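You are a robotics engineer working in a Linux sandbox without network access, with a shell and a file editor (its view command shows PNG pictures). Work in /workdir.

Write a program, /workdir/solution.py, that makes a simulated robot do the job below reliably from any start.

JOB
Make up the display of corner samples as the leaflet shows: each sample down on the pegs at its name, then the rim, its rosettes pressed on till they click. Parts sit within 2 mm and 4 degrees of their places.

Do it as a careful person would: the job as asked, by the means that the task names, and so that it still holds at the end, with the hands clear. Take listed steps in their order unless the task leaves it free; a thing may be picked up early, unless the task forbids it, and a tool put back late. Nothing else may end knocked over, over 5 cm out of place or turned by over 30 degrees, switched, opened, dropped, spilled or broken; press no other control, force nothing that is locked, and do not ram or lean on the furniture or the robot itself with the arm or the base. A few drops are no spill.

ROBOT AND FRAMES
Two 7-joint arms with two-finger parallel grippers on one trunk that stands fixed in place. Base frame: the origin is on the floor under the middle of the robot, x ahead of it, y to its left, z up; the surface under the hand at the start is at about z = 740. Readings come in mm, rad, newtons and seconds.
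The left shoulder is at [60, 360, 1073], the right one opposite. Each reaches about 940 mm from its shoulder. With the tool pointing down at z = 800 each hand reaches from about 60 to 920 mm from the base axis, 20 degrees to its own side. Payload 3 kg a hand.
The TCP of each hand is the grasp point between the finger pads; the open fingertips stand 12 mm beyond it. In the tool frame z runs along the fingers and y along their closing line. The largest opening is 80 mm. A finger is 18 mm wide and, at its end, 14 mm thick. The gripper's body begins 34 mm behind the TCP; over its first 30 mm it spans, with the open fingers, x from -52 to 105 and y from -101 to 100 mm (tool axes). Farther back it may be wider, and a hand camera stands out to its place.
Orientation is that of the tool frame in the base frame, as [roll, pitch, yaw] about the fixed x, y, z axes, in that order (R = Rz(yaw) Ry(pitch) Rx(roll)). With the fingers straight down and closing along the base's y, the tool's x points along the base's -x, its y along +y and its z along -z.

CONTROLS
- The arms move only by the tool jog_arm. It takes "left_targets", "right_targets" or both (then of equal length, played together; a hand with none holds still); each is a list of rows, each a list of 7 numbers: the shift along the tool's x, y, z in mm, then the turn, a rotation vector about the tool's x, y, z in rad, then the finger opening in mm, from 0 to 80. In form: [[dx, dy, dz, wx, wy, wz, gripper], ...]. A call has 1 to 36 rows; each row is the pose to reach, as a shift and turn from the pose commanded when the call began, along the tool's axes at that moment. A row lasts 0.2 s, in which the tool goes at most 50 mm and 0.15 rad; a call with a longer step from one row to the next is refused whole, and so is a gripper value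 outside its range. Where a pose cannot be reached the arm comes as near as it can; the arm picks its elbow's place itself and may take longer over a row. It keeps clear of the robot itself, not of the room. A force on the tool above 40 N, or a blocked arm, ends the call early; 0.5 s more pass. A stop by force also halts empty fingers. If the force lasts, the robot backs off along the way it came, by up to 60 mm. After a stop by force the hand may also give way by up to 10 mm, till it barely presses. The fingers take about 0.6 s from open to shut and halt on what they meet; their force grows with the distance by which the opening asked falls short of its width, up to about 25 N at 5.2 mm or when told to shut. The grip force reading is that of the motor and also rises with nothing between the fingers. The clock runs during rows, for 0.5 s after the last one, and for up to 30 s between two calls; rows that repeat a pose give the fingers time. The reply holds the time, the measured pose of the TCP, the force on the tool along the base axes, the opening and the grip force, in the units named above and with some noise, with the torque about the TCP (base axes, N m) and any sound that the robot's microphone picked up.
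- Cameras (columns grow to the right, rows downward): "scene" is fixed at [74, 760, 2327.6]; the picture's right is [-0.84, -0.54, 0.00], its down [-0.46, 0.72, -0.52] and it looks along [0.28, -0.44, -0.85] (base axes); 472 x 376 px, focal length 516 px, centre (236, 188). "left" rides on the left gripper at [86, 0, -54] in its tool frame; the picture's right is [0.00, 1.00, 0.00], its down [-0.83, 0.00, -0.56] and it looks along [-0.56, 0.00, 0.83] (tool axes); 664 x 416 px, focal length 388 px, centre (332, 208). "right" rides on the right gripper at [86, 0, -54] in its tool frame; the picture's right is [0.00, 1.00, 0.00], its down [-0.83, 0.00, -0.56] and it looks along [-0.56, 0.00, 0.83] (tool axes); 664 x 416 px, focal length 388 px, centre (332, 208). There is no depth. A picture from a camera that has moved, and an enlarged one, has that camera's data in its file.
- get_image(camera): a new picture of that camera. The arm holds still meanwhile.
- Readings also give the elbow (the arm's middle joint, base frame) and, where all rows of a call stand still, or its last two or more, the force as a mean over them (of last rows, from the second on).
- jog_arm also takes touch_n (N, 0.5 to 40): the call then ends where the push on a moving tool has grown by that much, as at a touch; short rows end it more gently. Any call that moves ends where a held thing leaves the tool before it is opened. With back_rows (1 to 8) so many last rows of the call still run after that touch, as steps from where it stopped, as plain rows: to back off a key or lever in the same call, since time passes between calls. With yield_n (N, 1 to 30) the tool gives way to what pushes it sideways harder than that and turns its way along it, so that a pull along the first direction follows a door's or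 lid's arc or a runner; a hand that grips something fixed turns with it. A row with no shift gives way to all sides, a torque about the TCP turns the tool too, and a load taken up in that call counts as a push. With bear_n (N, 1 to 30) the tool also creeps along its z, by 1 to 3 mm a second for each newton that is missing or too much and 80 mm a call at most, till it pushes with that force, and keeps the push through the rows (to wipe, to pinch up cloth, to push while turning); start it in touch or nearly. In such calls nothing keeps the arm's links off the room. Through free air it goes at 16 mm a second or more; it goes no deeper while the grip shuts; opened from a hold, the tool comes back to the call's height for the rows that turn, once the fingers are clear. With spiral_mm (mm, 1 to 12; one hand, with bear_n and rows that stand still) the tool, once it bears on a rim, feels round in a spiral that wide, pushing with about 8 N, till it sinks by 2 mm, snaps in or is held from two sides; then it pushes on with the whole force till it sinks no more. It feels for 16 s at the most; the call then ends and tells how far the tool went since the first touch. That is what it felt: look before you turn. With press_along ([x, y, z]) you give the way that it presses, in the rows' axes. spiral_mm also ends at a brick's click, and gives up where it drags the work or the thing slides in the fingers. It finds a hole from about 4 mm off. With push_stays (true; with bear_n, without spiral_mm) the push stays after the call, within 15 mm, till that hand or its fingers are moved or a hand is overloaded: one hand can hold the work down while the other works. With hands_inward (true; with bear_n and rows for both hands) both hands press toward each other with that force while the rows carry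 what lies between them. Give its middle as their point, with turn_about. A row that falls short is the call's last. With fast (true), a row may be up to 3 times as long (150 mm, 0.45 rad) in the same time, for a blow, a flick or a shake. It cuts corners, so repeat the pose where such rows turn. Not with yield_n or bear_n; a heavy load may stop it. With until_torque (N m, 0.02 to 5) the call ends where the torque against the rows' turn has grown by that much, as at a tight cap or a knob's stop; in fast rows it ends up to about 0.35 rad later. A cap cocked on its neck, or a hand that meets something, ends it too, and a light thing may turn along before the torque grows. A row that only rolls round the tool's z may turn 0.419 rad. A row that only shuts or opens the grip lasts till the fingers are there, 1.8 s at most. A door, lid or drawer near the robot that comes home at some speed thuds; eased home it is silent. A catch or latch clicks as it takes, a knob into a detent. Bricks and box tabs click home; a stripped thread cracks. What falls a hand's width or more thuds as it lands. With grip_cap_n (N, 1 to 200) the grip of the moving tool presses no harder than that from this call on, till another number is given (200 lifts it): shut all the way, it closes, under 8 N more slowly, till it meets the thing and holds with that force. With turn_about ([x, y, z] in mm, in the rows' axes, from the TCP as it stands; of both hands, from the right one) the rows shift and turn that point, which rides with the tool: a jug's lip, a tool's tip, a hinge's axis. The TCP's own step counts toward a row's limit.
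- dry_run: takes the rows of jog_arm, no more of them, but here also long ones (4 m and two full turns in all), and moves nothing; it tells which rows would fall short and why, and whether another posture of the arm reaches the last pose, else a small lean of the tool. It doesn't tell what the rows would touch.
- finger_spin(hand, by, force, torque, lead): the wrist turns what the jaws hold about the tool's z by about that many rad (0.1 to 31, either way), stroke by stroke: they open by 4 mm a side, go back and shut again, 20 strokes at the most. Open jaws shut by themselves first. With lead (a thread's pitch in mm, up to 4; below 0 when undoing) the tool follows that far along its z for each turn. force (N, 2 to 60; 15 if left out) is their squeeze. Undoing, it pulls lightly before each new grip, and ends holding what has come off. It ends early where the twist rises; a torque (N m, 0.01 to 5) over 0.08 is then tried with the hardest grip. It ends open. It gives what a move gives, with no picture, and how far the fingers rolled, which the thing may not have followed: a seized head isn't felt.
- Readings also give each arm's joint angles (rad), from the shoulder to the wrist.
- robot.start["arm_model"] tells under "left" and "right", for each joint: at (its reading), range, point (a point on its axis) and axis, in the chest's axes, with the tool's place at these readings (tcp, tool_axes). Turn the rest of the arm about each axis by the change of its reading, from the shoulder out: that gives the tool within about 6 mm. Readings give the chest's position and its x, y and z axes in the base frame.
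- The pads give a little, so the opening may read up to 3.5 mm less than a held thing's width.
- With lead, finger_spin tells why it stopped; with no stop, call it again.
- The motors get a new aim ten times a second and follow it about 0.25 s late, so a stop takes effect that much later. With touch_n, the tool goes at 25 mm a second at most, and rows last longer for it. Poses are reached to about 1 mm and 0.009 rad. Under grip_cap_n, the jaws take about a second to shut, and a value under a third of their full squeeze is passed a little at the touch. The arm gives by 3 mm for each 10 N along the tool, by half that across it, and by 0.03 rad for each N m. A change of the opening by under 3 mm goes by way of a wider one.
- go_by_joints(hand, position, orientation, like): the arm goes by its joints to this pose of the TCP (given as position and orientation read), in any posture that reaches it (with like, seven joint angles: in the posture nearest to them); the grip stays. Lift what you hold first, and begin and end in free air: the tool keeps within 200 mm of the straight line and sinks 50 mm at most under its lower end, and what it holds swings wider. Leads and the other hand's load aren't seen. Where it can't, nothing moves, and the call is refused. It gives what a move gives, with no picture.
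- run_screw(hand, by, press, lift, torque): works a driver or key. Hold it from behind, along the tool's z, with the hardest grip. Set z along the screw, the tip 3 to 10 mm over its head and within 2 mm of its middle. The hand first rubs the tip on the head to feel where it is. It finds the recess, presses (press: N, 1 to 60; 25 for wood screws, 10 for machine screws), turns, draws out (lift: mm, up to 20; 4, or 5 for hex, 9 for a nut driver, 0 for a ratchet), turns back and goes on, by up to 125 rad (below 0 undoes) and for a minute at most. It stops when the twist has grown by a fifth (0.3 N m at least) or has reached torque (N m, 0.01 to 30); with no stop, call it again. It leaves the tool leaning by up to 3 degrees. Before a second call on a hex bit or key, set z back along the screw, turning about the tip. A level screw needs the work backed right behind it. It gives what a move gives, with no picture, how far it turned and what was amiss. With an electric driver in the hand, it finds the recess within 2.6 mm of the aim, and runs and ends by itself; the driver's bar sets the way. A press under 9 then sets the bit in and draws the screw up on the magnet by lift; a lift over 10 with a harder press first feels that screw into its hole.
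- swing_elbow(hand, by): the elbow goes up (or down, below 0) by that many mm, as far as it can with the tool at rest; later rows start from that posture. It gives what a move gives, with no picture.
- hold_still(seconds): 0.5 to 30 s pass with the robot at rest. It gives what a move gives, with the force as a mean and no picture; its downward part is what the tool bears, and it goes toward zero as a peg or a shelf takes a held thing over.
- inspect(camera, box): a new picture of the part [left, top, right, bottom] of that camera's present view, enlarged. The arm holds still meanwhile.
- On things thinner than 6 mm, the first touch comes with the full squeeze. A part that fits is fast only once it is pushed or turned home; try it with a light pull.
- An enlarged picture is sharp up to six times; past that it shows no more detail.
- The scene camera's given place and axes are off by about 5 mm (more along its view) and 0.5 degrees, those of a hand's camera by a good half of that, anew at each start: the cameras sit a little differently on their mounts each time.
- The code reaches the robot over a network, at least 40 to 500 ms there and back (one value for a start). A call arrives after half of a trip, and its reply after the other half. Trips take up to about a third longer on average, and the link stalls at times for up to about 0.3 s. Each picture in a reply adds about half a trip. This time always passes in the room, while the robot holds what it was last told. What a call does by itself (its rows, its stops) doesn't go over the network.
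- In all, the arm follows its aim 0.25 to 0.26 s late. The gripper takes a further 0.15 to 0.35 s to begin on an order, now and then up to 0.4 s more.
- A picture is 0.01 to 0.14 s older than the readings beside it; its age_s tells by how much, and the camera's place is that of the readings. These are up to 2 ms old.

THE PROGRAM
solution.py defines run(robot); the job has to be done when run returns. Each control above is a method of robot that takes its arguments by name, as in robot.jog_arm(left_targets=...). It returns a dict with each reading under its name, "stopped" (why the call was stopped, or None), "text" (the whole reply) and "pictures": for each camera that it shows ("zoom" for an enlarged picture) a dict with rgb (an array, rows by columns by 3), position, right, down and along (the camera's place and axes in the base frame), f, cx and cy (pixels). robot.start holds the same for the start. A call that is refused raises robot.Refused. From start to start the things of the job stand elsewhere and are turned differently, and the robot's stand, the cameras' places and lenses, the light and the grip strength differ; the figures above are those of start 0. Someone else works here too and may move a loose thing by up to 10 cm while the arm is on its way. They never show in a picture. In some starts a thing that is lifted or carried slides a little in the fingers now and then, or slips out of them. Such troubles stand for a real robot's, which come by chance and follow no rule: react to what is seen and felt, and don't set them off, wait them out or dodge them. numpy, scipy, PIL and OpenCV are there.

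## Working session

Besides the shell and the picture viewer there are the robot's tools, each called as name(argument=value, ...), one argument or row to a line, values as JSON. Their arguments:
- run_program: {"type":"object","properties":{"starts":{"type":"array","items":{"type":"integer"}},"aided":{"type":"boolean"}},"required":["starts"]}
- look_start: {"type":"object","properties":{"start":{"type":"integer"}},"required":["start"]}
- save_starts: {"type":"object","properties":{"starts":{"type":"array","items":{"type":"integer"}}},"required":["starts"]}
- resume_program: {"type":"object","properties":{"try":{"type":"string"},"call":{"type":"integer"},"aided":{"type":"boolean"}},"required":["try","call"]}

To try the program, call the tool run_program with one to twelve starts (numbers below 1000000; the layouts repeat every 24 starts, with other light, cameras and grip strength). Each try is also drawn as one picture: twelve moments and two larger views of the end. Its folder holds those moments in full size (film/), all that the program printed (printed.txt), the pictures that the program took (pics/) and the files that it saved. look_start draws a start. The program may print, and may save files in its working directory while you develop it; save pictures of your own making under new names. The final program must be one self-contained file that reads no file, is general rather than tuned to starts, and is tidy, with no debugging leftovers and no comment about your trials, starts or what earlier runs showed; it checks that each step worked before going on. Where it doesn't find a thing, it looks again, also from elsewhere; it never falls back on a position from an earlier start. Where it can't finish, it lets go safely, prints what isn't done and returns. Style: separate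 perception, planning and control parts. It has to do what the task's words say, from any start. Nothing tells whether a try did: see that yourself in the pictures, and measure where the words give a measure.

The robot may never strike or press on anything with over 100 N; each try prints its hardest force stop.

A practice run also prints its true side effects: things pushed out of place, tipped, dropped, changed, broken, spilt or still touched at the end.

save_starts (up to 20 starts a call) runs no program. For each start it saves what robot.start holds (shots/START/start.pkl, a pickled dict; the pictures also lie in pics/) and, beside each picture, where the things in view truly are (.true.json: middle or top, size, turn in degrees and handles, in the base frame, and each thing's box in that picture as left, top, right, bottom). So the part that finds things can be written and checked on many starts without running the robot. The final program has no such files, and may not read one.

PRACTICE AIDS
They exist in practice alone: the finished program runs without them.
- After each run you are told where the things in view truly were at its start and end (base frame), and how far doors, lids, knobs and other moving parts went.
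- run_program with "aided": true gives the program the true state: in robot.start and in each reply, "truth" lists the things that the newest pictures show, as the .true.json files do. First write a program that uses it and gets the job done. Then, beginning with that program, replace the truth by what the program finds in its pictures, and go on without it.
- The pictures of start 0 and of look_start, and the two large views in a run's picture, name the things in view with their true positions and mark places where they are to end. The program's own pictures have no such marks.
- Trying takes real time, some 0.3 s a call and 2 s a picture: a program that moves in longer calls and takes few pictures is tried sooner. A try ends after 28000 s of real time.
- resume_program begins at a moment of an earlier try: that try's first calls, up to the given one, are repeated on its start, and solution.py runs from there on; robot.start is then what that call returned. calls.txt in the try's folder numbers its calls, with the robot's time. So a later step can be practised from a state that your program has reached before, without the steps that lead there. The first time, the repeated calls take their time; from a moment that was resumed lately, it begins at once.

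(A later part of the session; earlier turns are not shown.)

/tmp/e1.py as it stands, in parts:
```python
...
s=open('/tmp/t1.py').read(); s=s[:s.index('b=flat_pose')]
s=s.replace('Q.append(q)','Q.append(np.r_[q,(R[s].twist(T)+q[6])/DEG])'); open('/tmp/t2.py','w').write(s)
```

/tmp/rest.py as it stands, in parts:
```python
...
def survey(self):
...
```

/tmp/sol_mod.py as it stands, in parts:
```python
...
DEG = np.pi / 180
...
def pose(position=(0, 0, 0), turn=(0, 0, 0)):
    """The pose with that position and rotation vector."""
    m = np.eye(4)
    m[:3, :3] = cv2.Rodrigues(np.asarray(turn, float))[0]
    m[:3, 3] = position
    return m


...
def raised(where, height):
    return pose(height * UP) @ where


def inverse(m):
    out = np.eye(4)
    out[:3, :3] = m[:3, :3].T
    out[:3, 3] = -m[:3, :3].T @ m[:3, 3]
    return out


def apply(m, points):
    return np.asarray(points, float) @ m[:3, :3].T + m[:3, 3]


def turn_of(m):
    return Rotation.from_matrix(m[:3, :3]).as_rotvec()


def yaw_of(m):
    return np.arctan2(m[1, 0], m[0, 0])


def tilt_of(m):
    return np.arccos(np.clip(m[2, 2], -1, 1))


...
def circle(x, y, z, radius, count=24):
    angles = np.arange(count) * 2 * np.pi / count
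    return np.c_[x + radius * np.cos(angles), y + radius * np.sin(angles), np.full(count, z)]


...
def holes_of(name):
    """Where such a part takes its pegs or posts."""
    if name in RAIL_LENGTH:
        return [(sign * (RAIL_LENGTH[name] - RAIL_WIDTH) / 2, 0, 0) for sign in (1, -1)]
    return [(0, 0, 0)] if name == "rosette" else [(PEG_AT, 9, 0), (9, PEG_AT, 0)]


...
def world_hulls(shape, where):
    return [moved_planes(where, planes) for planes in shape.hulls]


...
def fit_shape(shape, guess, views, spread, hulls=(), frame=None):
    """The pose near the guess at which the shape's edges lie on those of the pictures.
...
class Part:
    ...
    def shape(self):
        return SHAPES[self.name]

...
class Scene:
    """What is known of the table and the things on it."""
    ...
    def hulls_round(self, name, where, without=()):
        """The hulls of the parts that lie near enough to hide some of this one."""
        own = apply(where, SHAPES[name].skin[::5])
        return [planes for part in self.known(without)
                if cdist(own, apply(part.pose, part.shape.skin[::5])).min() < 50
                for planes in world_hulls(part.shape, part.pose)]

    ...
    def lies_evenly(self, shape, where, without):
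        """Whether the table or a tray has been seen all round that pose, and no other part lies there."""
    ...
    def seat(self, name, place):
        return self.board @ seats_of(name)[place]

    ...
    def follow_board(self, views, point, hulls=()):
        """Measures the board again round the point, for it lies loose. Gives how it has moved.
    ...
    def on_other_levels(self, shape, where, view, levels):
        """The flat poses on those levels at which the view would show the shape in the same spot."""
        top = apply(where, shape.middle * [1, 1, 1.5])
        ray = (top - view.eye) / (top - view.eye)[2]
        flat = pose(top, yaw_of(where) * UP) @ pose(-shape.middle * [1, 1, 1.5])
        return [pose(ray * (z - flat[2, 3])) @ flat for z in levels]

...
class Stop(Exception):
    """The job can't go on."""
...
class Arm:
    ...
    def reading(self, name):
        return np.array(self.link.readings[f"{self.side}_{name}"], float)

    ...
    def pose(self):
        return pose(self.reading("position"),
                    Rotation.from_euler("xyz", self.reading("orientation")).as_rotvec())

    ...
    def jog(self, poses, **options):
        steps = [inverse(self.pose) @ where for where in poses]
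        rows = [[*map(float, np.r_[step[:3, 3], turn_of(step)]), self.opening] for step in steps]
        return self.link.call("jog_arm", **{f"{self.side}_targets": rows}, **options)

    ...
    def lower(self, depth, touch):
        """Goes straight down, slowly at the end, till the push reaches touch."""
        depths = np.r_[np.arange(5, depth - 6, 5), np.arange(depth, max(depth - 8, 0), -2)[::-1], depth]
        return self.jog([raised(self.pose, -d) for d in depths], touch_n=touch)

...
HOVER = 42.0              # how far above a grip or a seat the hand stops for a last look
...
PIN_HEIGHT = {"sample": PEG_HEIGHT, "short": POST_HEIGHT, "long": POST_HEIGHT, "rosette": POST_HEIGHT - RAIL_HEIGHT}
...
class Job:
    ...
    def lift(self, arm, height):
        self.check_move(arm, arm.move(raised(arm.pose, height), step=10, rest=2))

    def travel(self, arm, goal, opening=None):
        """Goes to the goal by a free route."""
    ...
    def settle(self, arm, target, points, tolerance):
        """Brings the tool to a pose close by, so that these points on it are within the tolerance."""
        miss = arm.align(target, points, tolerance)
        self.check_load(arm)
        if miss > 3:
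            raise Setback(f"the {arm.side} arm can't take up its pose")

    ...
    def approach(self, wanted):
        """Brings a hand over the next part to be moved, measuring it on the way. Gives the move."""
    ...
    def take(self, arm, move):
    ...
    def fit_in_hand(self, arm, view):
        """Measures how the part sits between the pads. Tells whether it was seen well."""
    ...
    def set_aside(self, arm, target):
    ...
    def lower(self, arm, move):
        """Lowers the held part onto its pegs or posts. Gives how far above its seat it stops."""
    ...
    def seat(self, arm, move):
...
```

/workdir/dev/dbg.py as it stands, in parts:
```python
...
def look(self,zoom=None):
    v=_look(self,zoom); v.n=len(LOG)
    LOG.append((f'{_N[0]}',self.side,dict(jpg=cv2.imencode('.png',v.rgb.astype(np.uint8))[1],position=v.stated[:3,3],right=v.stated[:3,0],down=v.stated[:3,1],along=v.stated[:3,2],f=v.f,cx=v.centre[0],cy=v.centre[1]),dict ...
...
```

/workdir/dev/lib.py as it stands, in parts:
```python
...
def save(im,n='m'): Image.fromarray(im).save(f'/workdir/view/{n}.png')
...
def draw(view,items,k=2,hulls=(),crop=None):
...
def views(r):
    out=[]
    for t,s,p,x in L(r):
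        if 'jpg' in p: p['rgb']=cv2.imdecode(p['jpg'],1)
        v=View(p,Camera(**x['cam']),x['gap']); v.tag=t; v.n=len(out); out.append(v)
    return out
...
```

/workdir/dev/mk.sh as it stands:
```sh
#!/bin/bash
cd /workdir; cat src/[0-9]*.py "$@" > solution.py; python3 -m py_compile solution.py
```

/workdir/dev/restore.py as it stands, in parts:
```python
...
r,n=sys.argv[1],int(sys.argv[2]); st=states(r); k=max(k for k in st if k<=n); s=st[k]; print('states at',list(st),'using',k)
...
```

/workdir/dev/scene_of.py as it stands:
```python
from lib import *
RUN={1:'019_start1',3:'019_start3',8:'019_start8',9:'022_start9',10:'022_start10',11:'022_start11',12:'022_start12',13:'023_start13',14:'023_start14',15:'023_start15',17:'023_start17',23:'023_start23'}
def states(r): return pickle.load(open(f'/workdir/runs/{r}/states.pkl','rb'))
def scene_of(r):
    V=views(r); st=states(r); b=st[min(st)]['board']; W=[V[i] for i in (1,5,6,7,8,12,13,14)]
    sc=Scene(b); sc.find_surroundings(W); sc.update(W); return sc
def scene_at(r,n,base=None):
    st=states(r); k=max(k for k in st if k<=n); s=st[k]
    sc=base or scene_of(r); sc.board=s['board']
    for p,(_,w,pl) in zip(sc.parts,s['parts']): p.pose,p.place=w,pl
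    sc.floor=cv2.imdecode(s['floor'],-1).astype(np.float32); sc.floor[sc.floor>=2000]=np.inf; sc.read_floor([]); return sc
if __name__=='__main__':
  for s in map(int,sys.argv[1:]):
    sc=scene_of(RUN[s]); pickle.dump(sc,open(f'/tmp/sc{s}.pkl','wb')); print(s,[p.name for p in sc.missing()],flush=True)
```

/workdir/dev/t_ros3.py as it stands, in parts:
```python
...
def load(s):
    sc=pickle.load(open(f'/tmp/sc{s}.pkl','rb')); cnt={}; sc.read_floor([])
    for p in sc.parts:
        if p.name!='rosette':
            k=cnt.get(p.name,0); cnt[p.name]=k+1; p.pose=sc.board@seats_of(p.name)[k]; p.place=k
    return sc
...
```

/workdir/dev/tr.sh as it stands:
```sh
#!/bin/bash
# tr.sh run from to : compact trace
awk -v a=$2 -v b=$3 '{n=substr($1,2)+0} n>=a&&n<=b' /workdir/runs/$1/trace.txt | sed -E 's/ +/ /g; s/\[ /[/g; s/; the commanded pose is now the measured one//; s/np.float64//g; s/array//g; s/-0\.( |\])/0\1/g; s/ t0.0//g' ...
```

```bash
cd /workdir; cat src/25_board.py
```

```text
# ======================================================================================
# Perception: the board, and the cameras' calibration on it
# ======================================================================================

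class Grid:
    """A level raster: rows run along the base's x, columns along its y."""

    def __init__(self, low, high, cell):
        self.low, self.cell = np.asarray(low, float), cell
        self.shape = tuple(np.maximum(np.ceil((high - self.low) / cell), 1).astype(int))

    def points(self, z):
        index = np.stack(np.indices(self.shape), -1)
        return np.dstack([self.low + index * self.cell, np.full(self.shape, z)])

    def index(self, points):
        return (np.asarray(points)[..., :2] - self.low) / self.cell

    def fill(self, image, corners, value):
        outline = cv2.convexHull(np.rint(self.index(corners)[:, ::-1] * 16).astype(np.int32))
        cv2.fillConvexPoly(image, outline, value, shift=4)


def grid_under(view, z, cell):
    """The raster that covers what a view shows of the level z, as far as it shows it well."""
    corners = view.on_level(view.size * [[0, 0], [0, 1], [1, 0], [1, 1]], z)[:, :2]
    reach = 1.5 * (view.eye[2] - z)
    corners = np.clip(corners, view.eye[:2] - reach, view.eye[:2] + reach)
    return Grid(corners.min(0), corners.max(0), cell)


def top_view(view, grid, z, covers=()):
    """The view's features laid out on the level z, and where no finger or cover hides it."""
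    points = grid.points(z)
    pixels = view.project(points)
    clear = np.ones(view.rgb.shape[:2], np.uint8)
    fingers = [apply(view.tool, box_corners(b, 1.5)) for b in finger_boxes(view.gap)]
    for corners in [*fingers, *covers]:
        cv2.fillConvexPoly(clear, cv2.convexHull(view.project(corners).astype(np.int32)), 0)
    valid = cv2.remap(clear, (pixels - 0.5).astype(np.float32), None, cv2.INTER_NEAREST) > 0
    valid &= (points - view.eye) @ view.pose[:3, 2] > 1
    blur = max(0.7, round(0.8 * grid.cell * view.f / (view.eye[2] - z)) / 2)
    return view.read(pixels, blur), valid


def board_pattern(yaw, cell):
    """A small picture of the empty board turned by yaw: brightness, and wood against felt."""
    grid = Grid((-240, -240), (241, 241), cell)
    light, wood = np.zeros(grid.shape, np.float32), np.zeros(grid.shape, np.float32)

    def paint(image, where, b, value):
        grid.fill(image, apply(flat_pose(0, 0, 0, yaw) @ where, box_corners(b)), value)

    paint(wood, np.eye(4), BOARD.boxes[0], 1)
    paint(wood, np.eye(4), BOARD.boxes[0] - [0, 0, 0, 21, 21, 0], -0.3)
    for slot in SLOTS.values():
        for leg in SHAPES["black"].boxes:
            paint(light, slot, leg, -1)
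        paint(light, slot, box((13, 63), (2, 16), (0, 1)), 2)
    return [cv2.GaussianBlur(image - image.mean() * (image != 0) / (image != 0).mean(), (0, 0), 1)
            for image in (light, wood)]


def find_board(views, z):
    """The fit of the board, looked for near the level z."""
    best = (-np.inf,)
    for view in views:
        grid = grid_under(view, z, 4.0)
        values, valid = top_view(view, grid, z)
        light = np.clip(values[..., 0] - cv2.medianBlur(values[..., 0], 5), -0.2, 0.2)
        warm = np.clip(warmth(values) - np.median(warmth(values)[valid]), -0.3, 0.3)
        for yaw in np.arange(-180, 180, 3) * DEG:
            score = sum(cv2.filter2D(image * valid * share, -1, pattern, borderType=cv2.BORDER_CONSTANT)
                        for image, share, pattern in zip((light, warm), (1, 0.2), board_pattern(yaw, 4.0)))
            peak = np.unravel_index(score.argmax(), score.shape)
            if score[peak] > best[0]:
                best = (score[peak], view, flat_pose(*grid.points(z)[peak], yaw))
    return fit_shape(BOARD, best[2], [best[1]], [7, 7, 12, 0.01, 0.01, 0.04])


def felt_colour(view, board):
    """The camera's red, green and blue on the strip of felt between the two rows."""
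    points = apply(board, [(0, y, 0) for y in np.arange(-150, 150, 3.0)])
    pixels = view.project(points[view.sees(points)]).astype(int)
    return view.rgb[pixels[:, 1], pixels[:, 0]]


def calibrate(views, board):
    """Sets each camera's error so that all its views show one level board. Gives the board."""
    cameras = list({id(view.camera): view.camera for view in views}.values())
    sightings = []
    for view in views:
        own = fit_shape(BOARD, board, [view], [8, 8, 8, 0.02, 0.02, 0.03])
        if own.quality > 0.5 and own.seen > 500:
            scan = EdgeScan(view, BOARD, own.pose, (), 2.0)
            places, worth = scan.match(np.zeros(scan.count), max(0.8, 0.4 * np.median(scan.scale)))
            sightings.append((view, scan, scan.pixels + scan.across * places[:, None], worth))

    def unpack(x):
        errors = {id(c): pose(*e.reshape(2, 3)) for c, e in zip(cameras, x[4:].reshape(-1, 6))}
        return flat_pose(*board[:3, 3] + x[:3], yaw_of(board) + x[3]), errors

    def residuals(x):
        where, errors = unpack(x)
        out = [0.3 * (x[4:].reshape(-1, 6) / [3, 3, 3, 0.006, 0.006, 0.006]).ravel()]
        for view, scan, pixels, worth in sightings:
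            eye = pose(-view.camera.shift) @ view.stated @ errors[id(view.camera)]
            local = apply(inverse(eye) @ where, scan.local)
            miss = view.centre + view.f * local[:, :2] / local[:, 2:] - pixels
            out.append((miss * scan.across).sum(1) * worth)
        return np.concatenate(out)

    start = np.zeros(4 + 6 * len(cameras))
    rough = least_squares(residuals, start, x_scale="jac").x
    result = least_squares(residuals, rough, loss="soft_l1", f_scale=0.3, x_scale="jac")
    where, errors = unpack(result.x)
    for camera in cameras:
        camera.error = errors[id(camera)]
    for view in views:
        view.update()
    for camera in cameras:
        felt = [felt_colour(view, where) for view in views if view.camera is camera]
        camera.white = np.median(np.vstack(felt), axis=0)
    return where


def camera_from(pairs):
    """A camera's stated mount, from pairs of the tool's pose and the camera's stated pose."""
    tools, cameras = (np.array(poses) for poses in zip(*pairs))
    terms = np.vstack([np.c_[tool[:3, :3], np.eye(3)] for tool in tools] + [0.05 * np.eye(6)[3:]])
    solution = np.linalg.lstsq(terms, np.r_[(cameras - tools)[:, :3, 3].ravel(), 0, 0, 0])[0]
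    turns = Rotation.from_matrix([(inverse(t) @ c)[:3, :3] for t, c in pairs])
    return Camera(pose(solution[:3], turns.mean().as_rotvec()), solution[3:])
```

```bash
cd /workdir/dev; cat restore.py; ls x*.py | tail -5; cat $(ls x*.py | tail -1); sed -n '294,297p' ../runs/033_start35/moves.txt | cut -c1-400; grep -n "^296 " ../runs/033_start35/moves.txt; grep -l "yield_n" *.py; grep -l spiral_mm *.py
```

```text
# restore.py RUN N -> /tmp/rest.py : dev-only code that restores the job's state of that call
from scene_of import *
import base64,zlib
r,n=sys.argv[1],int(sys.argv[2]); st=states(r); k=max(k for k in st if k<=n); s=st[k]; print('states at',list(st),'using',k)
ST=pickle.load(open('/workdir/shots/0/start.pkl','rb')); pic={h:{a:b for a,b in ST['pictures'][h].items() if a!='rgb'} for h in SIDES}
if 'fixed' not in s: s['fixed']=cv2.imencode('.png',np.uint16(scene_of(r).fixed*10))[1]; s['low']=st[min(st)]['board']
blob=base64.b64encode(zlib.compress(pickle.dumps((s,{**{a:b for a,b in ST.items() if a not in('truth','text')},'pictures':pic})))).decode()
open('/tmp/rest.py','w').write(f'''
import base64,zlib
_S,_R=pickle.loads(zlib.decompress(base64.b64decode("{blob}")))
def _init(self,robot,_i=Link.__init__):
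    _i(self,robot); self.readings=dict(_R)
Link.__init__=_init
def survey(self):
    self.link.call("hold_still",seconds=0.5); _N[0]+={n}
    for h,a in self.arms.items(): a.camera.__dict__.update(_S['cams'][h]); a.opening=float(np.clip(a.gap,0,80))
    sc=self.scene=Scene(_S['low']); sc.board=_S['board']; sc.leaflet=_S['leaflet']; sc.walls=[]; sc.table_colour=_S['colour']
    for p,(_,w,pl) in zip(sc.parts,_S['parts']): p.pose,p.place=w,pl
    sc.floor=cv2.imdecode(_S['floor'],-1).astype(np.float32); sc.floor[sc.floor>=2000]=np.inf; sc.read_floor([])
    sc.fixed=cv2.imdecode(_S['fixed'],-1).astype(np.float32)/10
    self.planner=Planner(sc,{{h:a.reach for h,a in self.arms.items()}})
    self.active=min(SIDES,key=lambda h:self.arms[h].pose[2,3]); JOB.append(self); snap(self)
Job.survey=survey
''')
x6.py
x7.py
x8.py
x9.py
xbase.py
import pickle
np.set_printoptions(precision=2,suppress=True,linewidth=190)
LOG=[]
ALIAS={'brown':'walnut','purple':'plum','beige':'pine'}
def tpose(t):
    n=t['name'].split()[0]; n=ALIAS.get(n,n); c=np.array(t['centre']); y=t['yaw']*DEG
    if 'sample' in t['name']:
        return n,flat_pose(c[0],c[1],t['foot_top_z'][0] if not t['tilt'] else c[2]-9,y)@pose((-42.5,-42.5,0))
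    if 'rail' in t['name']: return n,flat_pose(c[0],c[1],c[2]-7,y)
    return 'rosette',flat_pose(c[0],c[1],c[2]-7,0)
def lp(a,t,d,yaw=0,pitch=0):
    T=pose(turn=yaw*DEG*UP)@pose(turn=(0,pitch*DEG,0))@DOWN
    T[:3,3]=np.array(t)-apply(T@a.camera.mount,(0,0,d)); return T
def pic(a,tag,zoom=None):
    v=a.look(zoom); LOG.append((tag,a.side,v)); return v
def show(a,tag,r=None):
    print(tag,a.link.readings['time_s'],a.pose[:3,3],round(tool_yaw(a.pose)/DEG,1),'F',a.reading('contact_force'),'T',a.reading('ft_torque'),'gap',a.gap,a.reading('gripper_force'),r and [r['stopped']]+[l for l in r['text'].split('\n') if not l.startswith(('left_','right_','chest','time','truth'))][:4])
def dump():
    pickle.dump([(t,s,dict(rgb=v.rgb.astype(np.uint8),position=v.stated[:3,3],right=v.stated[:3,0],down=v.stated[:3,1],along=v.stated[:3,2],f=v.f,cx=v.centre[0],cy=v.centre[1]),dict(gap=v.gap,cam=v.camera.__dict__)) for t,s,v in LOG],open('log.pkl','wb'))
def setup(robot):
    link=Link(robot); A={s:Arm(link,s) for s in SIDES}
    home={s:tool_pose((400,400*SIDE_SIGN[s],1080),0) for s in SIDES}
    A['left'].move(home['left']); V=[]; b=None
    for s in ('right','left'):
        a=A[s]; k=-SIDE_SIGN[s]; pairs=[]
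        def v(*args):
            a.move(lp(a,*args),rest=6); w=pic(a,'cal'); link.call('hold_still',seconds=.5); pairs.append((a.pose,w.stated)); V.append(w); return w
        w=v([660,-70-110*k,750],430,0,15)
        if b is None: b=find_board([w],754.5).pose
        bx,by=b[:2,3]
        v([bx-15,by-45*k,750],210,-45*k,0); v([bx-15,by-45*k,750],250,90*k,22); v([bx-50,by-45*k,750],190,150*k,0)
        c=camera_from(pairs); a.camera.mount,a.camera.shift=c.mount,c.shift
        a.move(home[s])
    for w in V: w.update()
    b,rms,n=calibrate(V,b); print('board',b[:3,3],yaw_of(b)/DEG,rms,n)
    return link,A,home,b
def fitp(name,g,views,spread,tag='',**k):
    f=fit_shape(SHAPES[name],g,views,spread,**k); d=inverse(g)@f.pose
    print('  fit',tag,name,apply(f.pose,SHAPES[name].middle)-apply(g,SHAPES[name].middle),turn_of(d)/DEG,round(f.quality,2),int(f.seen),f.doubt*[1,1,1,57,57,57]); return f.pose
_call=Link.call
def call(self,control,**k):
    r=_call(self,control,**k); self.n=getattr(self,'n',0)+1
    x={a:b for a,b in r.items() if not a.startswith(('left_','right_','chest','time','truth','pictures','text','stopped','stops so','left joints','right joints'))}
    if (r.get('stopped') and 'as much as was asked' not in r['stopped']) or (x and control=='jog_arm' and not all('stopped' in a for a in x)): print('   !!',self.n,r.get('time_s'),r.get('stopped'),x)
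    return r
Link.call=call
def zoomat(a,v,p,w,tag):
    u=v.project(np.array(p,float)); h=w*416/664; u=np.clip(u,[w/2,h/2],[664-w/2,416-h/2])
    return pic(a,tag,[int(x) for x in (u[0]-w/2,u[1]-h/2,u[0]+w/2,u[1]+h/2)])
359 621.4 jog_arm None ('left', [407.9, 7.3, 813.7], [0.764, 0.342, 0.024, 2.403, -0.007, 0.4, -3.136], [-0.4, -1.0, -0.9], 17.6) 
360 624.3 go_by_joints None ('left', [546.9, -64.0, 812.4], [0.686, 0.654, 0.03, 1.831, -0.017, 0.654, -1.637], [0.0, 0.0, 0.5], 17.6) 
362 626.5 jog_arm None ('left', [546.8, -63.0, 780.5], [0.686, 0.721, 0.03, 1.817, -0.021, 0.604, -1.62], [-0.4, -0.4, -0.6], 17.6) 
363 627.7 jog_arm None ('left', [546.9, -65.3, 781.5], [0.679, 0.723, 0.038, 1.806, -0.016, 0.614, -1.634], [0.5, -0.4, -1.2], 17.6) 
240:296 529.1 jog_arm stopped in row 3 (left hand): the force on the tool changed by as much as was asked; the commanded pose now lies on the row's line, as far along as the tool got ('left', [634.0, -19.7, 775.0], [0.576, 0.834, 0.01, 1.614, -0.007, 0.684, -0.199], [-0.8, -0.6, -0.4], 17.7) 
x12.py
```

```bash
cd /workdir/dev; cat > x40.py <<'E'

def work(self):
    self.survey()
    part=[p for p in self.scene.parts if p.name=='orange'][0]
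    move=self.approach(part); arm=self.arms[move.pick.side]; self.take(arm,move)
    self.travel(arm, raised(move.target @ inverse(arm.load.where), HOVER))
    down=lambda: (-arm.pose[2,:3]).tolist()
    def ring(r,n=8):
        p=arm.pose
        return [pose(c)@p for c in circle(0,0,0,r,n)]+[pose((r,0,0))@p,p]
    M={'yield':lambda:arm.jog([arm.pose]*8,bear_n=4,yield_n=1),
       'spiral':lambda:arm.jog([arm.pose]*4,bear_n=5,spiral_mm=2,press_along=down()),
       'ring':lambda:arm.jog(ring(1.5),bear_n=3),
       }
    for k in range(5):
      for name,m in M.items():
        arm.move(raised(move.target @ inverse(arm.load.where), HOVER),step=10,rest=3)
        self.fit_in_hand(arm,arm.look())
        off=circle(0,0,0,1.6,5)[k]
        tool=move.target@inverse(arm.load.where)
        self.settle(arm,pose(off)@raised(tool,11),apply(arm.load.where,holes_of(part.name)),0.8)
        arm.lower(arm.pose[2,3]-tool[2,3]+1,touch=3)
        h=arm.pose[2,3]-tool[2,3]; xy=(arm.pose@arm.load.where-move.target)[:2,3]; t0=self.link.readings['time_s']
        if h>3:
            p0=arm.pose; r=m()
            h2=arm.pose[2,3]-tool[2,3]; F=arm.reading('contact_force')
            arm.lower(max(arm.pose[2,3]-tool[2,3],0)+1,touch=4)
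            print(name,off[:2],'xy',xy,f'h {h:.1f} -> {h2:.1f} -> {arm.pose[2,3]-tool[2,3]:.1f}','moved',(arm.pose-p0)[:2,3],turn_of(inverse(p0)@arm.pose)/DEG,'F',F,round(r['time_s']-t0,1),(r['stopped'] or '')[:100],flush=True)
        else: print(name,off[:2],'xy',xy,'went in',round(h,1))
        self.lift(arm,24)
    arm.move(raised(move.target @ inverse(arm.load.where), HOVER),step=10,rest=3)
    v=arm.look(); self.fit_in_hand(arm,v); self.scene.follow_board([v],apply(move.target,part.shape.middle),world_hulls(part.shape,v.tool@arm.load.where))
    raise Stop('test over')
Job.work=work
E
./py restore.py 033_start35 352; cd ..; dev/mk.sh dev/dbg.py /tmp/rest.py dev/x40.py
```

```text
states at [56, 85, 139, 186, 214, 220, 241, 258, 282, 321, 352, 386, 402, 436, 475, 485, 522, 569, 620, 655, 694, 718, 762, 811, 835, 845] using 352
```

resume_program(
  try="033_start35",
  call=352,
)

```text
start 35: the program ran to its end; ended at 803 s after 125 calls; force stops 0; side effects: none; picture: runs/034_start35/film.png
truly, at the start (base frame, mm): gold corner sample middle [569.0, 215.0, 761.0], turned 132.0 degrees; black corner sample middle [679.0, -346.0, 760.0], turned 135.0 degrees; red corner sample middle [706.0, 208.0, 761.0], turned 132.0 degrees; white corner sample middle [770.0, -346.0, 761.0], turned 135.0 degrees; green corner sample middle [543.0, -346.0, 760.0], turned 135.0 degrees; brown corner sample middle [660.0, 210.0, 761.0], turned 132.0 degrees; blue corner sample middle [634.0, -346.0, 761.0], turned 135.0 degrees; silver corner sample middle [524.0, 217.0, 761.0], turned 132.0 degrees; orange corner sample middle [588.0, -346.0, 760.0], turned 135.0 degrees; purple corner sample middle [751.0, 205.0, 761.0], turned 132.0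 degrees; beige corner sample middle [725.0, -346.0, 760.0], turned 135.0 degrees; pink corner sample middle [615.0, 212.0, 761.0], turned 132.0 degrees; short rim rail middle [666.0, 305.0, 758.0], turned -3.0 degrees; long rim rail middle [680.0, -441.0, 758.0], turned 0.0 degrees; short rim rail middle [669.0, 353.0, 758.0], turned -3.0 degrees; long rim rail middle [643.0, -565.0, 747.0], turned 164.0 degrees
truly, at the end (base frame, mm): gold corner sample middle [721.0, 22.0, 764.0], turned -135.0 degrees; black corner sample middle [721.0, -23.0, 763.0], turned -135.0 degrees; red corner sample middle [721.0, -68.0, 764.0], turned -135.0 degrees; white corner sample middle [721.0, -114.0, 764.0], turned -135.0 degrees; green corner sample middle [721.0, -159.0, 763.0], turned -135.0 degrees; brown corner sample middle [721.0, -205.0, 764.0], turned -135.0 degrees; blue corner sample middle [590.0, 22.0, 764.0], turned -135.0 degrees; silver corner sample middle [590.0, -23.0, 764.0], turned -135.0 degrees; orange corner sample middle [411.0, -52.0, 749.0], turned 180.0 degrees; purple corner sample middle [751.0, 205.0, 761.0], turned 132.0 degrees; beige corner sample middle [380.0, -441.0, 749.0], turned -180.0 degrees; pink corner sample middle [411.0, 278.0, 750.0], turned 90.0 degrees; short rim rail middle [666.0, 305.0, 758.0], turned -3.0 degrees; long rim rail middle [680.0, -441.0, 758.0], turned 0.0 degrees; short rim rail middle [669.0, 353.0, 758.0], turned -3.0 degrees; long rim rail middle [643.0, -565.0, 747.0], turned 164.0 degrees
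yield [1.6 0. ] xy [ 2.3 -0.2] h 6.8 -> 6.8 -> 6.8 moved [-0.2  0.4] [0. 0. 0.] F [-0.4 -1.4  4.4] 2.2 
spiral [1.6 0. ] xy [ 2.4 -0.6] h 7.3 -> -0.1 -> -0.2 moved [-2.2  1.7] [ 0.3  0.3 -0.2] F [-0.7 -0.3 -0.4] 6.1 stopped in row 4 (left hand): it sank and bears again, or is held from two sides; the commanded pose
ring [1.6 0. ] xy [ 2.1 -0.6] h 7.1 -> 5.3 -> 5.3 moved [-1.2  1. ] [ 0.  -0.1  0.1] F [-2.9  1.5  1.1] 2.6 
yield [0.5 1.5] xy [1.2 0.3] h 6.2 -> 0.0 -> 0.0 moved [-0.4  0.2] [-0.1  0.6 -0. ] F [ 0.2 -0.7  2.8] 2.3 
spiral [0.5 1.5] xy [0.2 2.1] h 7.0 -> -0.2 -> -0.2 moved [ 0.2 -1.2] [0.1 0.4 0. ] F [-0.8 -1.2  0.5] 2.8 stopped in row 4 (left hand): it sank and bears again, or is held from two sides; the commanded pose
ring [0.5 1.5] xy [0.2 0.6] went in 1.2
yield [-1.3  0.9] xy [-1.   1.6] h 7.2 -> -0.1 -> -0.1 moved [ 1.  -0.9] [0.3 0.2 0. ] F [-0.2  0.1  1.1] 2.2 
spiral [-1.3  0.9] xy [0.2 0.7] went in 1.6
ring [-1.3  0.9] xy [0.5 1. ] went in 1.2
yield [-1.3 -0.9] xy [-1.5 -0.6] h 7.0 -> 7.0 -> 7.1 moved [-0.4 -0.5] [ 0.1 -0.1  0.4] F [0.8 0.1 3.7] 2.2 
spiral [-1.3 -0.9] xy [0.  0.3] went in 1.1
ring [-1.3 -0.9] xy [ 0.1 -0.7] h 7.0 -> 0.4 -> 0.0 moved [0.2 0.9] [-0.1  0.3 -0.2] F [2.8 0.7 0.1] 2.6 
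yield [ 0.5 -1.5] xy [ 0.3 -2.2] h 7.5 -> 6.9 -> 6.9 moved [0.  0.3] [-0.   0.2 -0.2] F [ 1.  -1.2  2.2] 2.3 
spiral [ 0.5 -1.5] xy [ 0.2 -2.1] h 7.0 -> -0.2 -> -0.2 moved [0.4 3.1] [-0.1  0.1  0.1] F [-0.2  0.4 -0.7] 5.1 stopped in row 4 (left hand): it sank and bears again, or is held from two sides; the commanded pose
ring [ 0.5 -1.5] xy [ 0.7 -0.7] h 7.4 -> 2.4 -> 0.4 moved [-0.3  0.8] [-0.  -0.  -0.1] F [-2.1  2.4  0.9] 2.7 
Stopped: test over.
Not done: the orange sample, the plum sample, the pine sample, the pink sample, a short rail, a short rail, a long rail, a long rail, a rosette, a rosette, a rosette, a rosette.
```

```bash
cd /workdir; dev/tr.sh 034_start35 0 600 130 | grep -E "inhand|board"; cd dev; cat > x41.py <<'E'

def work(self):
    self.survey()
    part=[p for p in self.scene.parts if p.name==NAME and p.place is None]
    part=min(part,key=self.planner.difficulty)
    while True:
        move=self.approach(part); arm=self.arms[move.pick.side]; self.take(arm,move)
        if move.place is not None: break
        self.set_aside(arm,move.target)
    self.travel(arm, raised(move.target @ inverse(arm.load.where), HOVER))
    down=lambda: (-arm.pose[2,:3]).tolist()
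    early = move.target[2, 3] - self.scene.seat(part.name, move.place)[2, 3]
    pin=PIN_HEIGHT[NAME]
    for k in range(8):
        arm.move(raised(move.target @ inverse(arm.load.where), HOVER),step=10,rest=3)
        v=arm.look(); self.fit_in_hand(arm,v)
        move.target=self.scene.follow_board([v],apply(move.target,part.shape.middle),world_hulls(part.shape,v.tool@arm.load.where))@move.target
        off=circle(0,0,0,2.0,8)[k*3%8]
        tool=move.target@inverse(arm.load.where)
        self.settle(arm,pose(off)@raised(tool,pin+4-early),apply(arm.load.where,holes_of(part.name)),0.7)
        arm.lower(arm.pose[2,3]-tool[2,3]+(early<2),touch=5)
        h=arm.pose[2,3]-tool[2,3]+early; xy=(apply(arm.pose@arm.load.where,holes_of(NAME))-apply(move.target,holes_of(NAME)))[:,:2]; t0=self.link.readings['time_s']
        if h>pin-3:
            p0=arm.pose; r=arm.jog([arm.pose]*4,bear_n=5,spiral_mm=3,press_along=down())
            h2=arm.pose[2,3]-tool[2,3]+early; F=arm.reading('contact_force')
            print(off[:2],'xy',xy.round(1).tolist(),f'h {h:.1f} -> {h2:.1f}','early',early,'moved',(arm.pose-p0)[:2,3],turn_of(inverse(p0)@arm.pose)/DEG,'F',F,round(r['time_s']-t0,1),(r['stopped'] or '')[30:100],r.get('heard'),flush=True)
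        else: print(off[:2],'xy',xy.round(1).tolist(),'went in',round(h,1))
        if 'snap' in self.link.heard: break
        self.lift(arm,26)
    raise Stop('test over')
Job.work=work
E
./py restore.py 033_start35 485; cd ..; echo 'NAME="short"' > /tmp/n.py; dev/mk.sh dev/dbg.py /tmp/rest.py dev/x41.py /tmp/n.py
```

```text
[363] inhand True d [-0.4 -0.5 0.5] r [0.0, 0.7, -0.03] [0.88, 0.88] pic 1
[370] inhand True d [0 0 0.] r [-0.0, 0.16, -0.05] [0.88, 0.88] pic 2
[378] inhand True d [0 0 0] r [0.02, 0.67, -0.01] [0.88, 0.88] pic 3
[385] inhand True d [-0.1 0. 0.1] r [0.02, 0.31, 0.1] [0.88, 0.88] pic 4
[393] inhand True d [0. 0. 0.] r [0.0, 0.48, -0.07] [0.89, 0.89] pic 5
[401] inhand True d [0.1 0.1 -0.1] r [0.01, 0.64, 0.06] [0.88, 0.88] pic 6
[406] inhand True d [0 0 0.] r [0.0, 0.12, -0.04] [0.88, 0.88] pic 7
[413] inhand True d [0. 0. 0.] r [0.01, 0.34, 0.05] [0.88, 0.88] pic 8
[419] inhand True d [0. 0. 0] r [0.01, 0.03, 0.02] [0.89, 0.89] pic 9
[426] inhand True d [0. 0 0.] r [-0.0, 0.11, -0.04] [0.88, 0.88] pic 10
[433] inhand True d [0 0 0.1] r [0.01, 0.48, 0.04] [0.88, 0.88] pic 11
[440] inhand True d [0 0. 0.] r [0.03, 0.22, 0.02] [0.88, 0.88] pic 12
[447] inhand True d [0 0 0] r [0.03, 0.65, 0.03] [0.88, 0.88] pic 13
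[455] inhand True d [0.1 0. 0.1] r [0.03, 0.91, 0.02] [0.88, 0.89] pic 14
[463] inhand True d [0. 0. 0.] r [0.05, 0.68, -0.09] [0.87, 0.88] pic 15
[470] inhand True d [0.1 0. -0.1] r [0.03, 0.1, 0.1] [0.87, 0.87] pic 16
[470] board [0. -0.1] 0.2 0.73
[472] inhand True d [0.5 0.3 0.2] r [-0.01, -0.83, 0.11] [0.83, 0.83] pic 17
states at [56, 85, 139, 186, 214, 220, 241, 258, 282, 321, 352, 386, 402, 436, 475, 485, 522, 569, 620, 655, 694, 718, 762, 811, 835, 845] using 485
```

resume_program(
  try="033_start35",
  call=485,
)

```text
start 35: the program ran to its end; ended at 823 s after 6 calls; force stops 0; side effects: none; picture: runs/035_start35/film.png
truly, at the start (base frame, mm): gold corner sample middle [569.0, 215.0, 761.0], turned 132.0 degrees; black corner sample middle [679.0, -346.0, 760.0], turned 135.0 degrees; red corner sample middle [706.0, 208.0, 761.0], turned 132.0 degrees; white corner sample middle [770.0, -346.0, 761.0], turned 135.0 degrees; green corner sample middle [543.0, -346.0, 760.0], turned 135.0 degrees; brown corner sample middle [660.0, 210.0, 761.0], turned 132.0 degrees; blue corner sample middle [634.0, -346.0, 761.0], turned 135.0 degrees; silver corner sample middle [524.0, 217.0, 761.0], turned 132.0 degrees; orange corner sample middle [588.0, -346.0, 760.0], turned 135.0 degrees; purple corner sample middle [751.0, 205.0, 761.0], turned 132.0 degrees; beige corner sample middle [725.0, -346.0, 760.0], turned 135.0 degrees; pink corner sample middle [615.0, 212.0, 761.0], turned 132.0 degrees; short rim rail middle [666.0, 305.0, 758.0], turned -3.0 degrees; long rim rail middle [680.0, -441.0, 758.0], turned 0.0 degrees; short rim rail middle [669.0, 353.0, 758.0], turned -3.0 degrees; long rim rail middle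 [643.0, -565.0, 747.0], turned 164.0 degrees
truly, at the end (base frame, mm): gold corner sample middle [720.0, 23.0, 764.0], turned -135.0 degrees; black corner sample middle [721.0, -22.0, 763.0], turned -135.0 degrees; red corner sample middle [721.0, -68.0, 764.0], turned -135.0 degrees; white corner sample middle [721.0, -113.0, 764.0], turned -135.0 degrees; green corner sample middle [721.0, -159.0, 763.0], turned -135.0 degrees; brown corner sample middle [721.0, -205.0, 764.0], turned -135.0 degrees; blue corner sample middle [590.0, 23.0, 764.0], turned -135.0 degrees; silver corner sample middle [590.0, -23.0, 764.0], turned -135.0 degrees; orange corner sample middle [589.0, -68.0, 763.0], turned -135.0 degrees; purple corner sample middle [590.0, -113.0, 764.0], turned -135.0 degrees; beige corner sample middle [590.0, -159.0, 763.0], turned -135.0 degrees; pink corner sample middle [590.0, -205.0, 764.0], turned -135.0 degrees; short rim rail middle [666.0, 305.0, 758.0], turned -3.0 degrees; long rim rail middle [680.0, -441.0, 758.0], turned 0.0 degrees; short rim rail middle [669.0, 353.0, 758.0], turned -3.0 degrees; long rim rail middle [643.0, -565.0, 747.0], turned 164.0 degrees
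Stopped: there is no way to take a short rail.
Not done: a short rail, a short rail, a long rail, a long rail, a rosette, a rosette, a rosette, a rosette.
```

```bash
cd /workdir; cat runs/035_start35/trace.txt | cut -c1-200;  dev/tr.sh 033_start35 485 498 200 | grep -v sits; cd dev; cat > /tmp/w.py <<'E'
from scene_of import *
for r,k in (('033_start35',485),('035_start35',None)):
  st=states(r); s=st[k or max(st)]; print(r,list(st)[-3:])
  for n,p,pl in s['parts']:
    if n in('short','long','rosette'): print(n,p[:3,3],round(yaw_of(p)/DEG,1),round(tilt_of(p)/DEG,1))
E
./py /tmp/w.py
```

```text
[490]   refit short True [  2.3  -0.9 -11. ] r[0.  0.  0.1] q0.66 pics [0, 1]
[490] RECOVER the end
[491] END real 9 in calls 8 cpu 2
[485] board [0. 0.] 0.0 0.63
[489] refit short True [-0.1 -0.4 0. ] r[0. 0. 0.1] q0.61 pics [88, 89]
[492] refit short True [0. 0.1 0. ] r[0. 0 0.] q0.62 pics [90, 88, 89]
[492] MOVE short left [668.9 352.4 751.6] y177.0 spot [0. 0.] lean 0 open 34 off [0. 0] c1.5 spare99 -> 0 [655. 104.8 755.1] y0.1 t 826.3
[496] took gap 21.9 twist 2 q7 2 elbow [303. 359. 1294.]
[498] inhand True d [0. 0 0.7] r [0.0, 0.04, 0.2] [0.97, 0.97] pic 91
[498] board [0.3 -0.4] 1.3 0.63
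033_start35 [811, 835, 845]
short [668.93 352.81 751.64] 177.0 0.0
short [666.64 304.91 751.64] 177.2 0.0
long [ 643.96 -565.48  740.64] 164.3 0.0
long [ 679.92 -441.    751.64] 0.1 0.0
rosette [ 928.66 -323.85  740.64] 0.0 0.0
rosette [ 886.88 -387.27  740.64] 0.0 0.0
rosette [914.92 174.46 740.64] 0.0 0.0
rosette [820.21 247.83 740.64] 0.0 0.0
035_start35 [486, 490]
short [671.2  351.94 740.64] 177.0 0.0
short [666.64 304.91 751.64] 177.2 0.0
long [ 643.96 -565.48  740.64] 164.3 0.0
long [ 679.92 -441.    751.64] 0.1 0.0
rosette [ 928.66 -323.85  740.64] 0.0 0.0
rosette [ 886.88 -387.27  740.64] 0.0 0.0
rosette [914.92 174.46 740.64] 0.0 0.0
rosette [820.21 247.83 740.64] 0.0 0.0
```

```bash
cd /workdir/dev; cat > /tmp/w.py <<'E'
from scene_of import *
r='035_start35'; V=views(r); st=states(r); s=st[486]
sc=Scene(s['low']); sc.board=s['board']
for p,(_,w,pl) in zip(sc.parts,s['parts']): p.pose,p.place=w,pl
sc.floor=cv2.imdecode(s['floor'],-1).astype(np.float32); sc.floor[sc.floor>=2000]=np.inf
p=sc.parts[12]; h=sc.hulls_round('short',p.pose,[p]); ims=[]
for g in sc.on_other_levels(p.shape,p.pose,V[0],[p.pose[2,3],sc.table]):
    f=fit_shape(p.shape,g,V,[7,7,0,0,0,.04],h); print(f.pose[:3,3],f.quality,sc.lies_evenly(p.shape,f.pose,[p]))
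    ims.append(np.hstack([cv2.resize(draw(v,[(p.shape,f.pose)],2,h),(830,520),interpolation=cv2.INTER_AREA) for v in V]))
save(np.vstack(ims))
E
./py /tmp/w.py
```

```text
[668.87 352.57 751.64] 0.5765727976908664 True
[685.19 351.23 740.64] 0.5862509392298165 False
```

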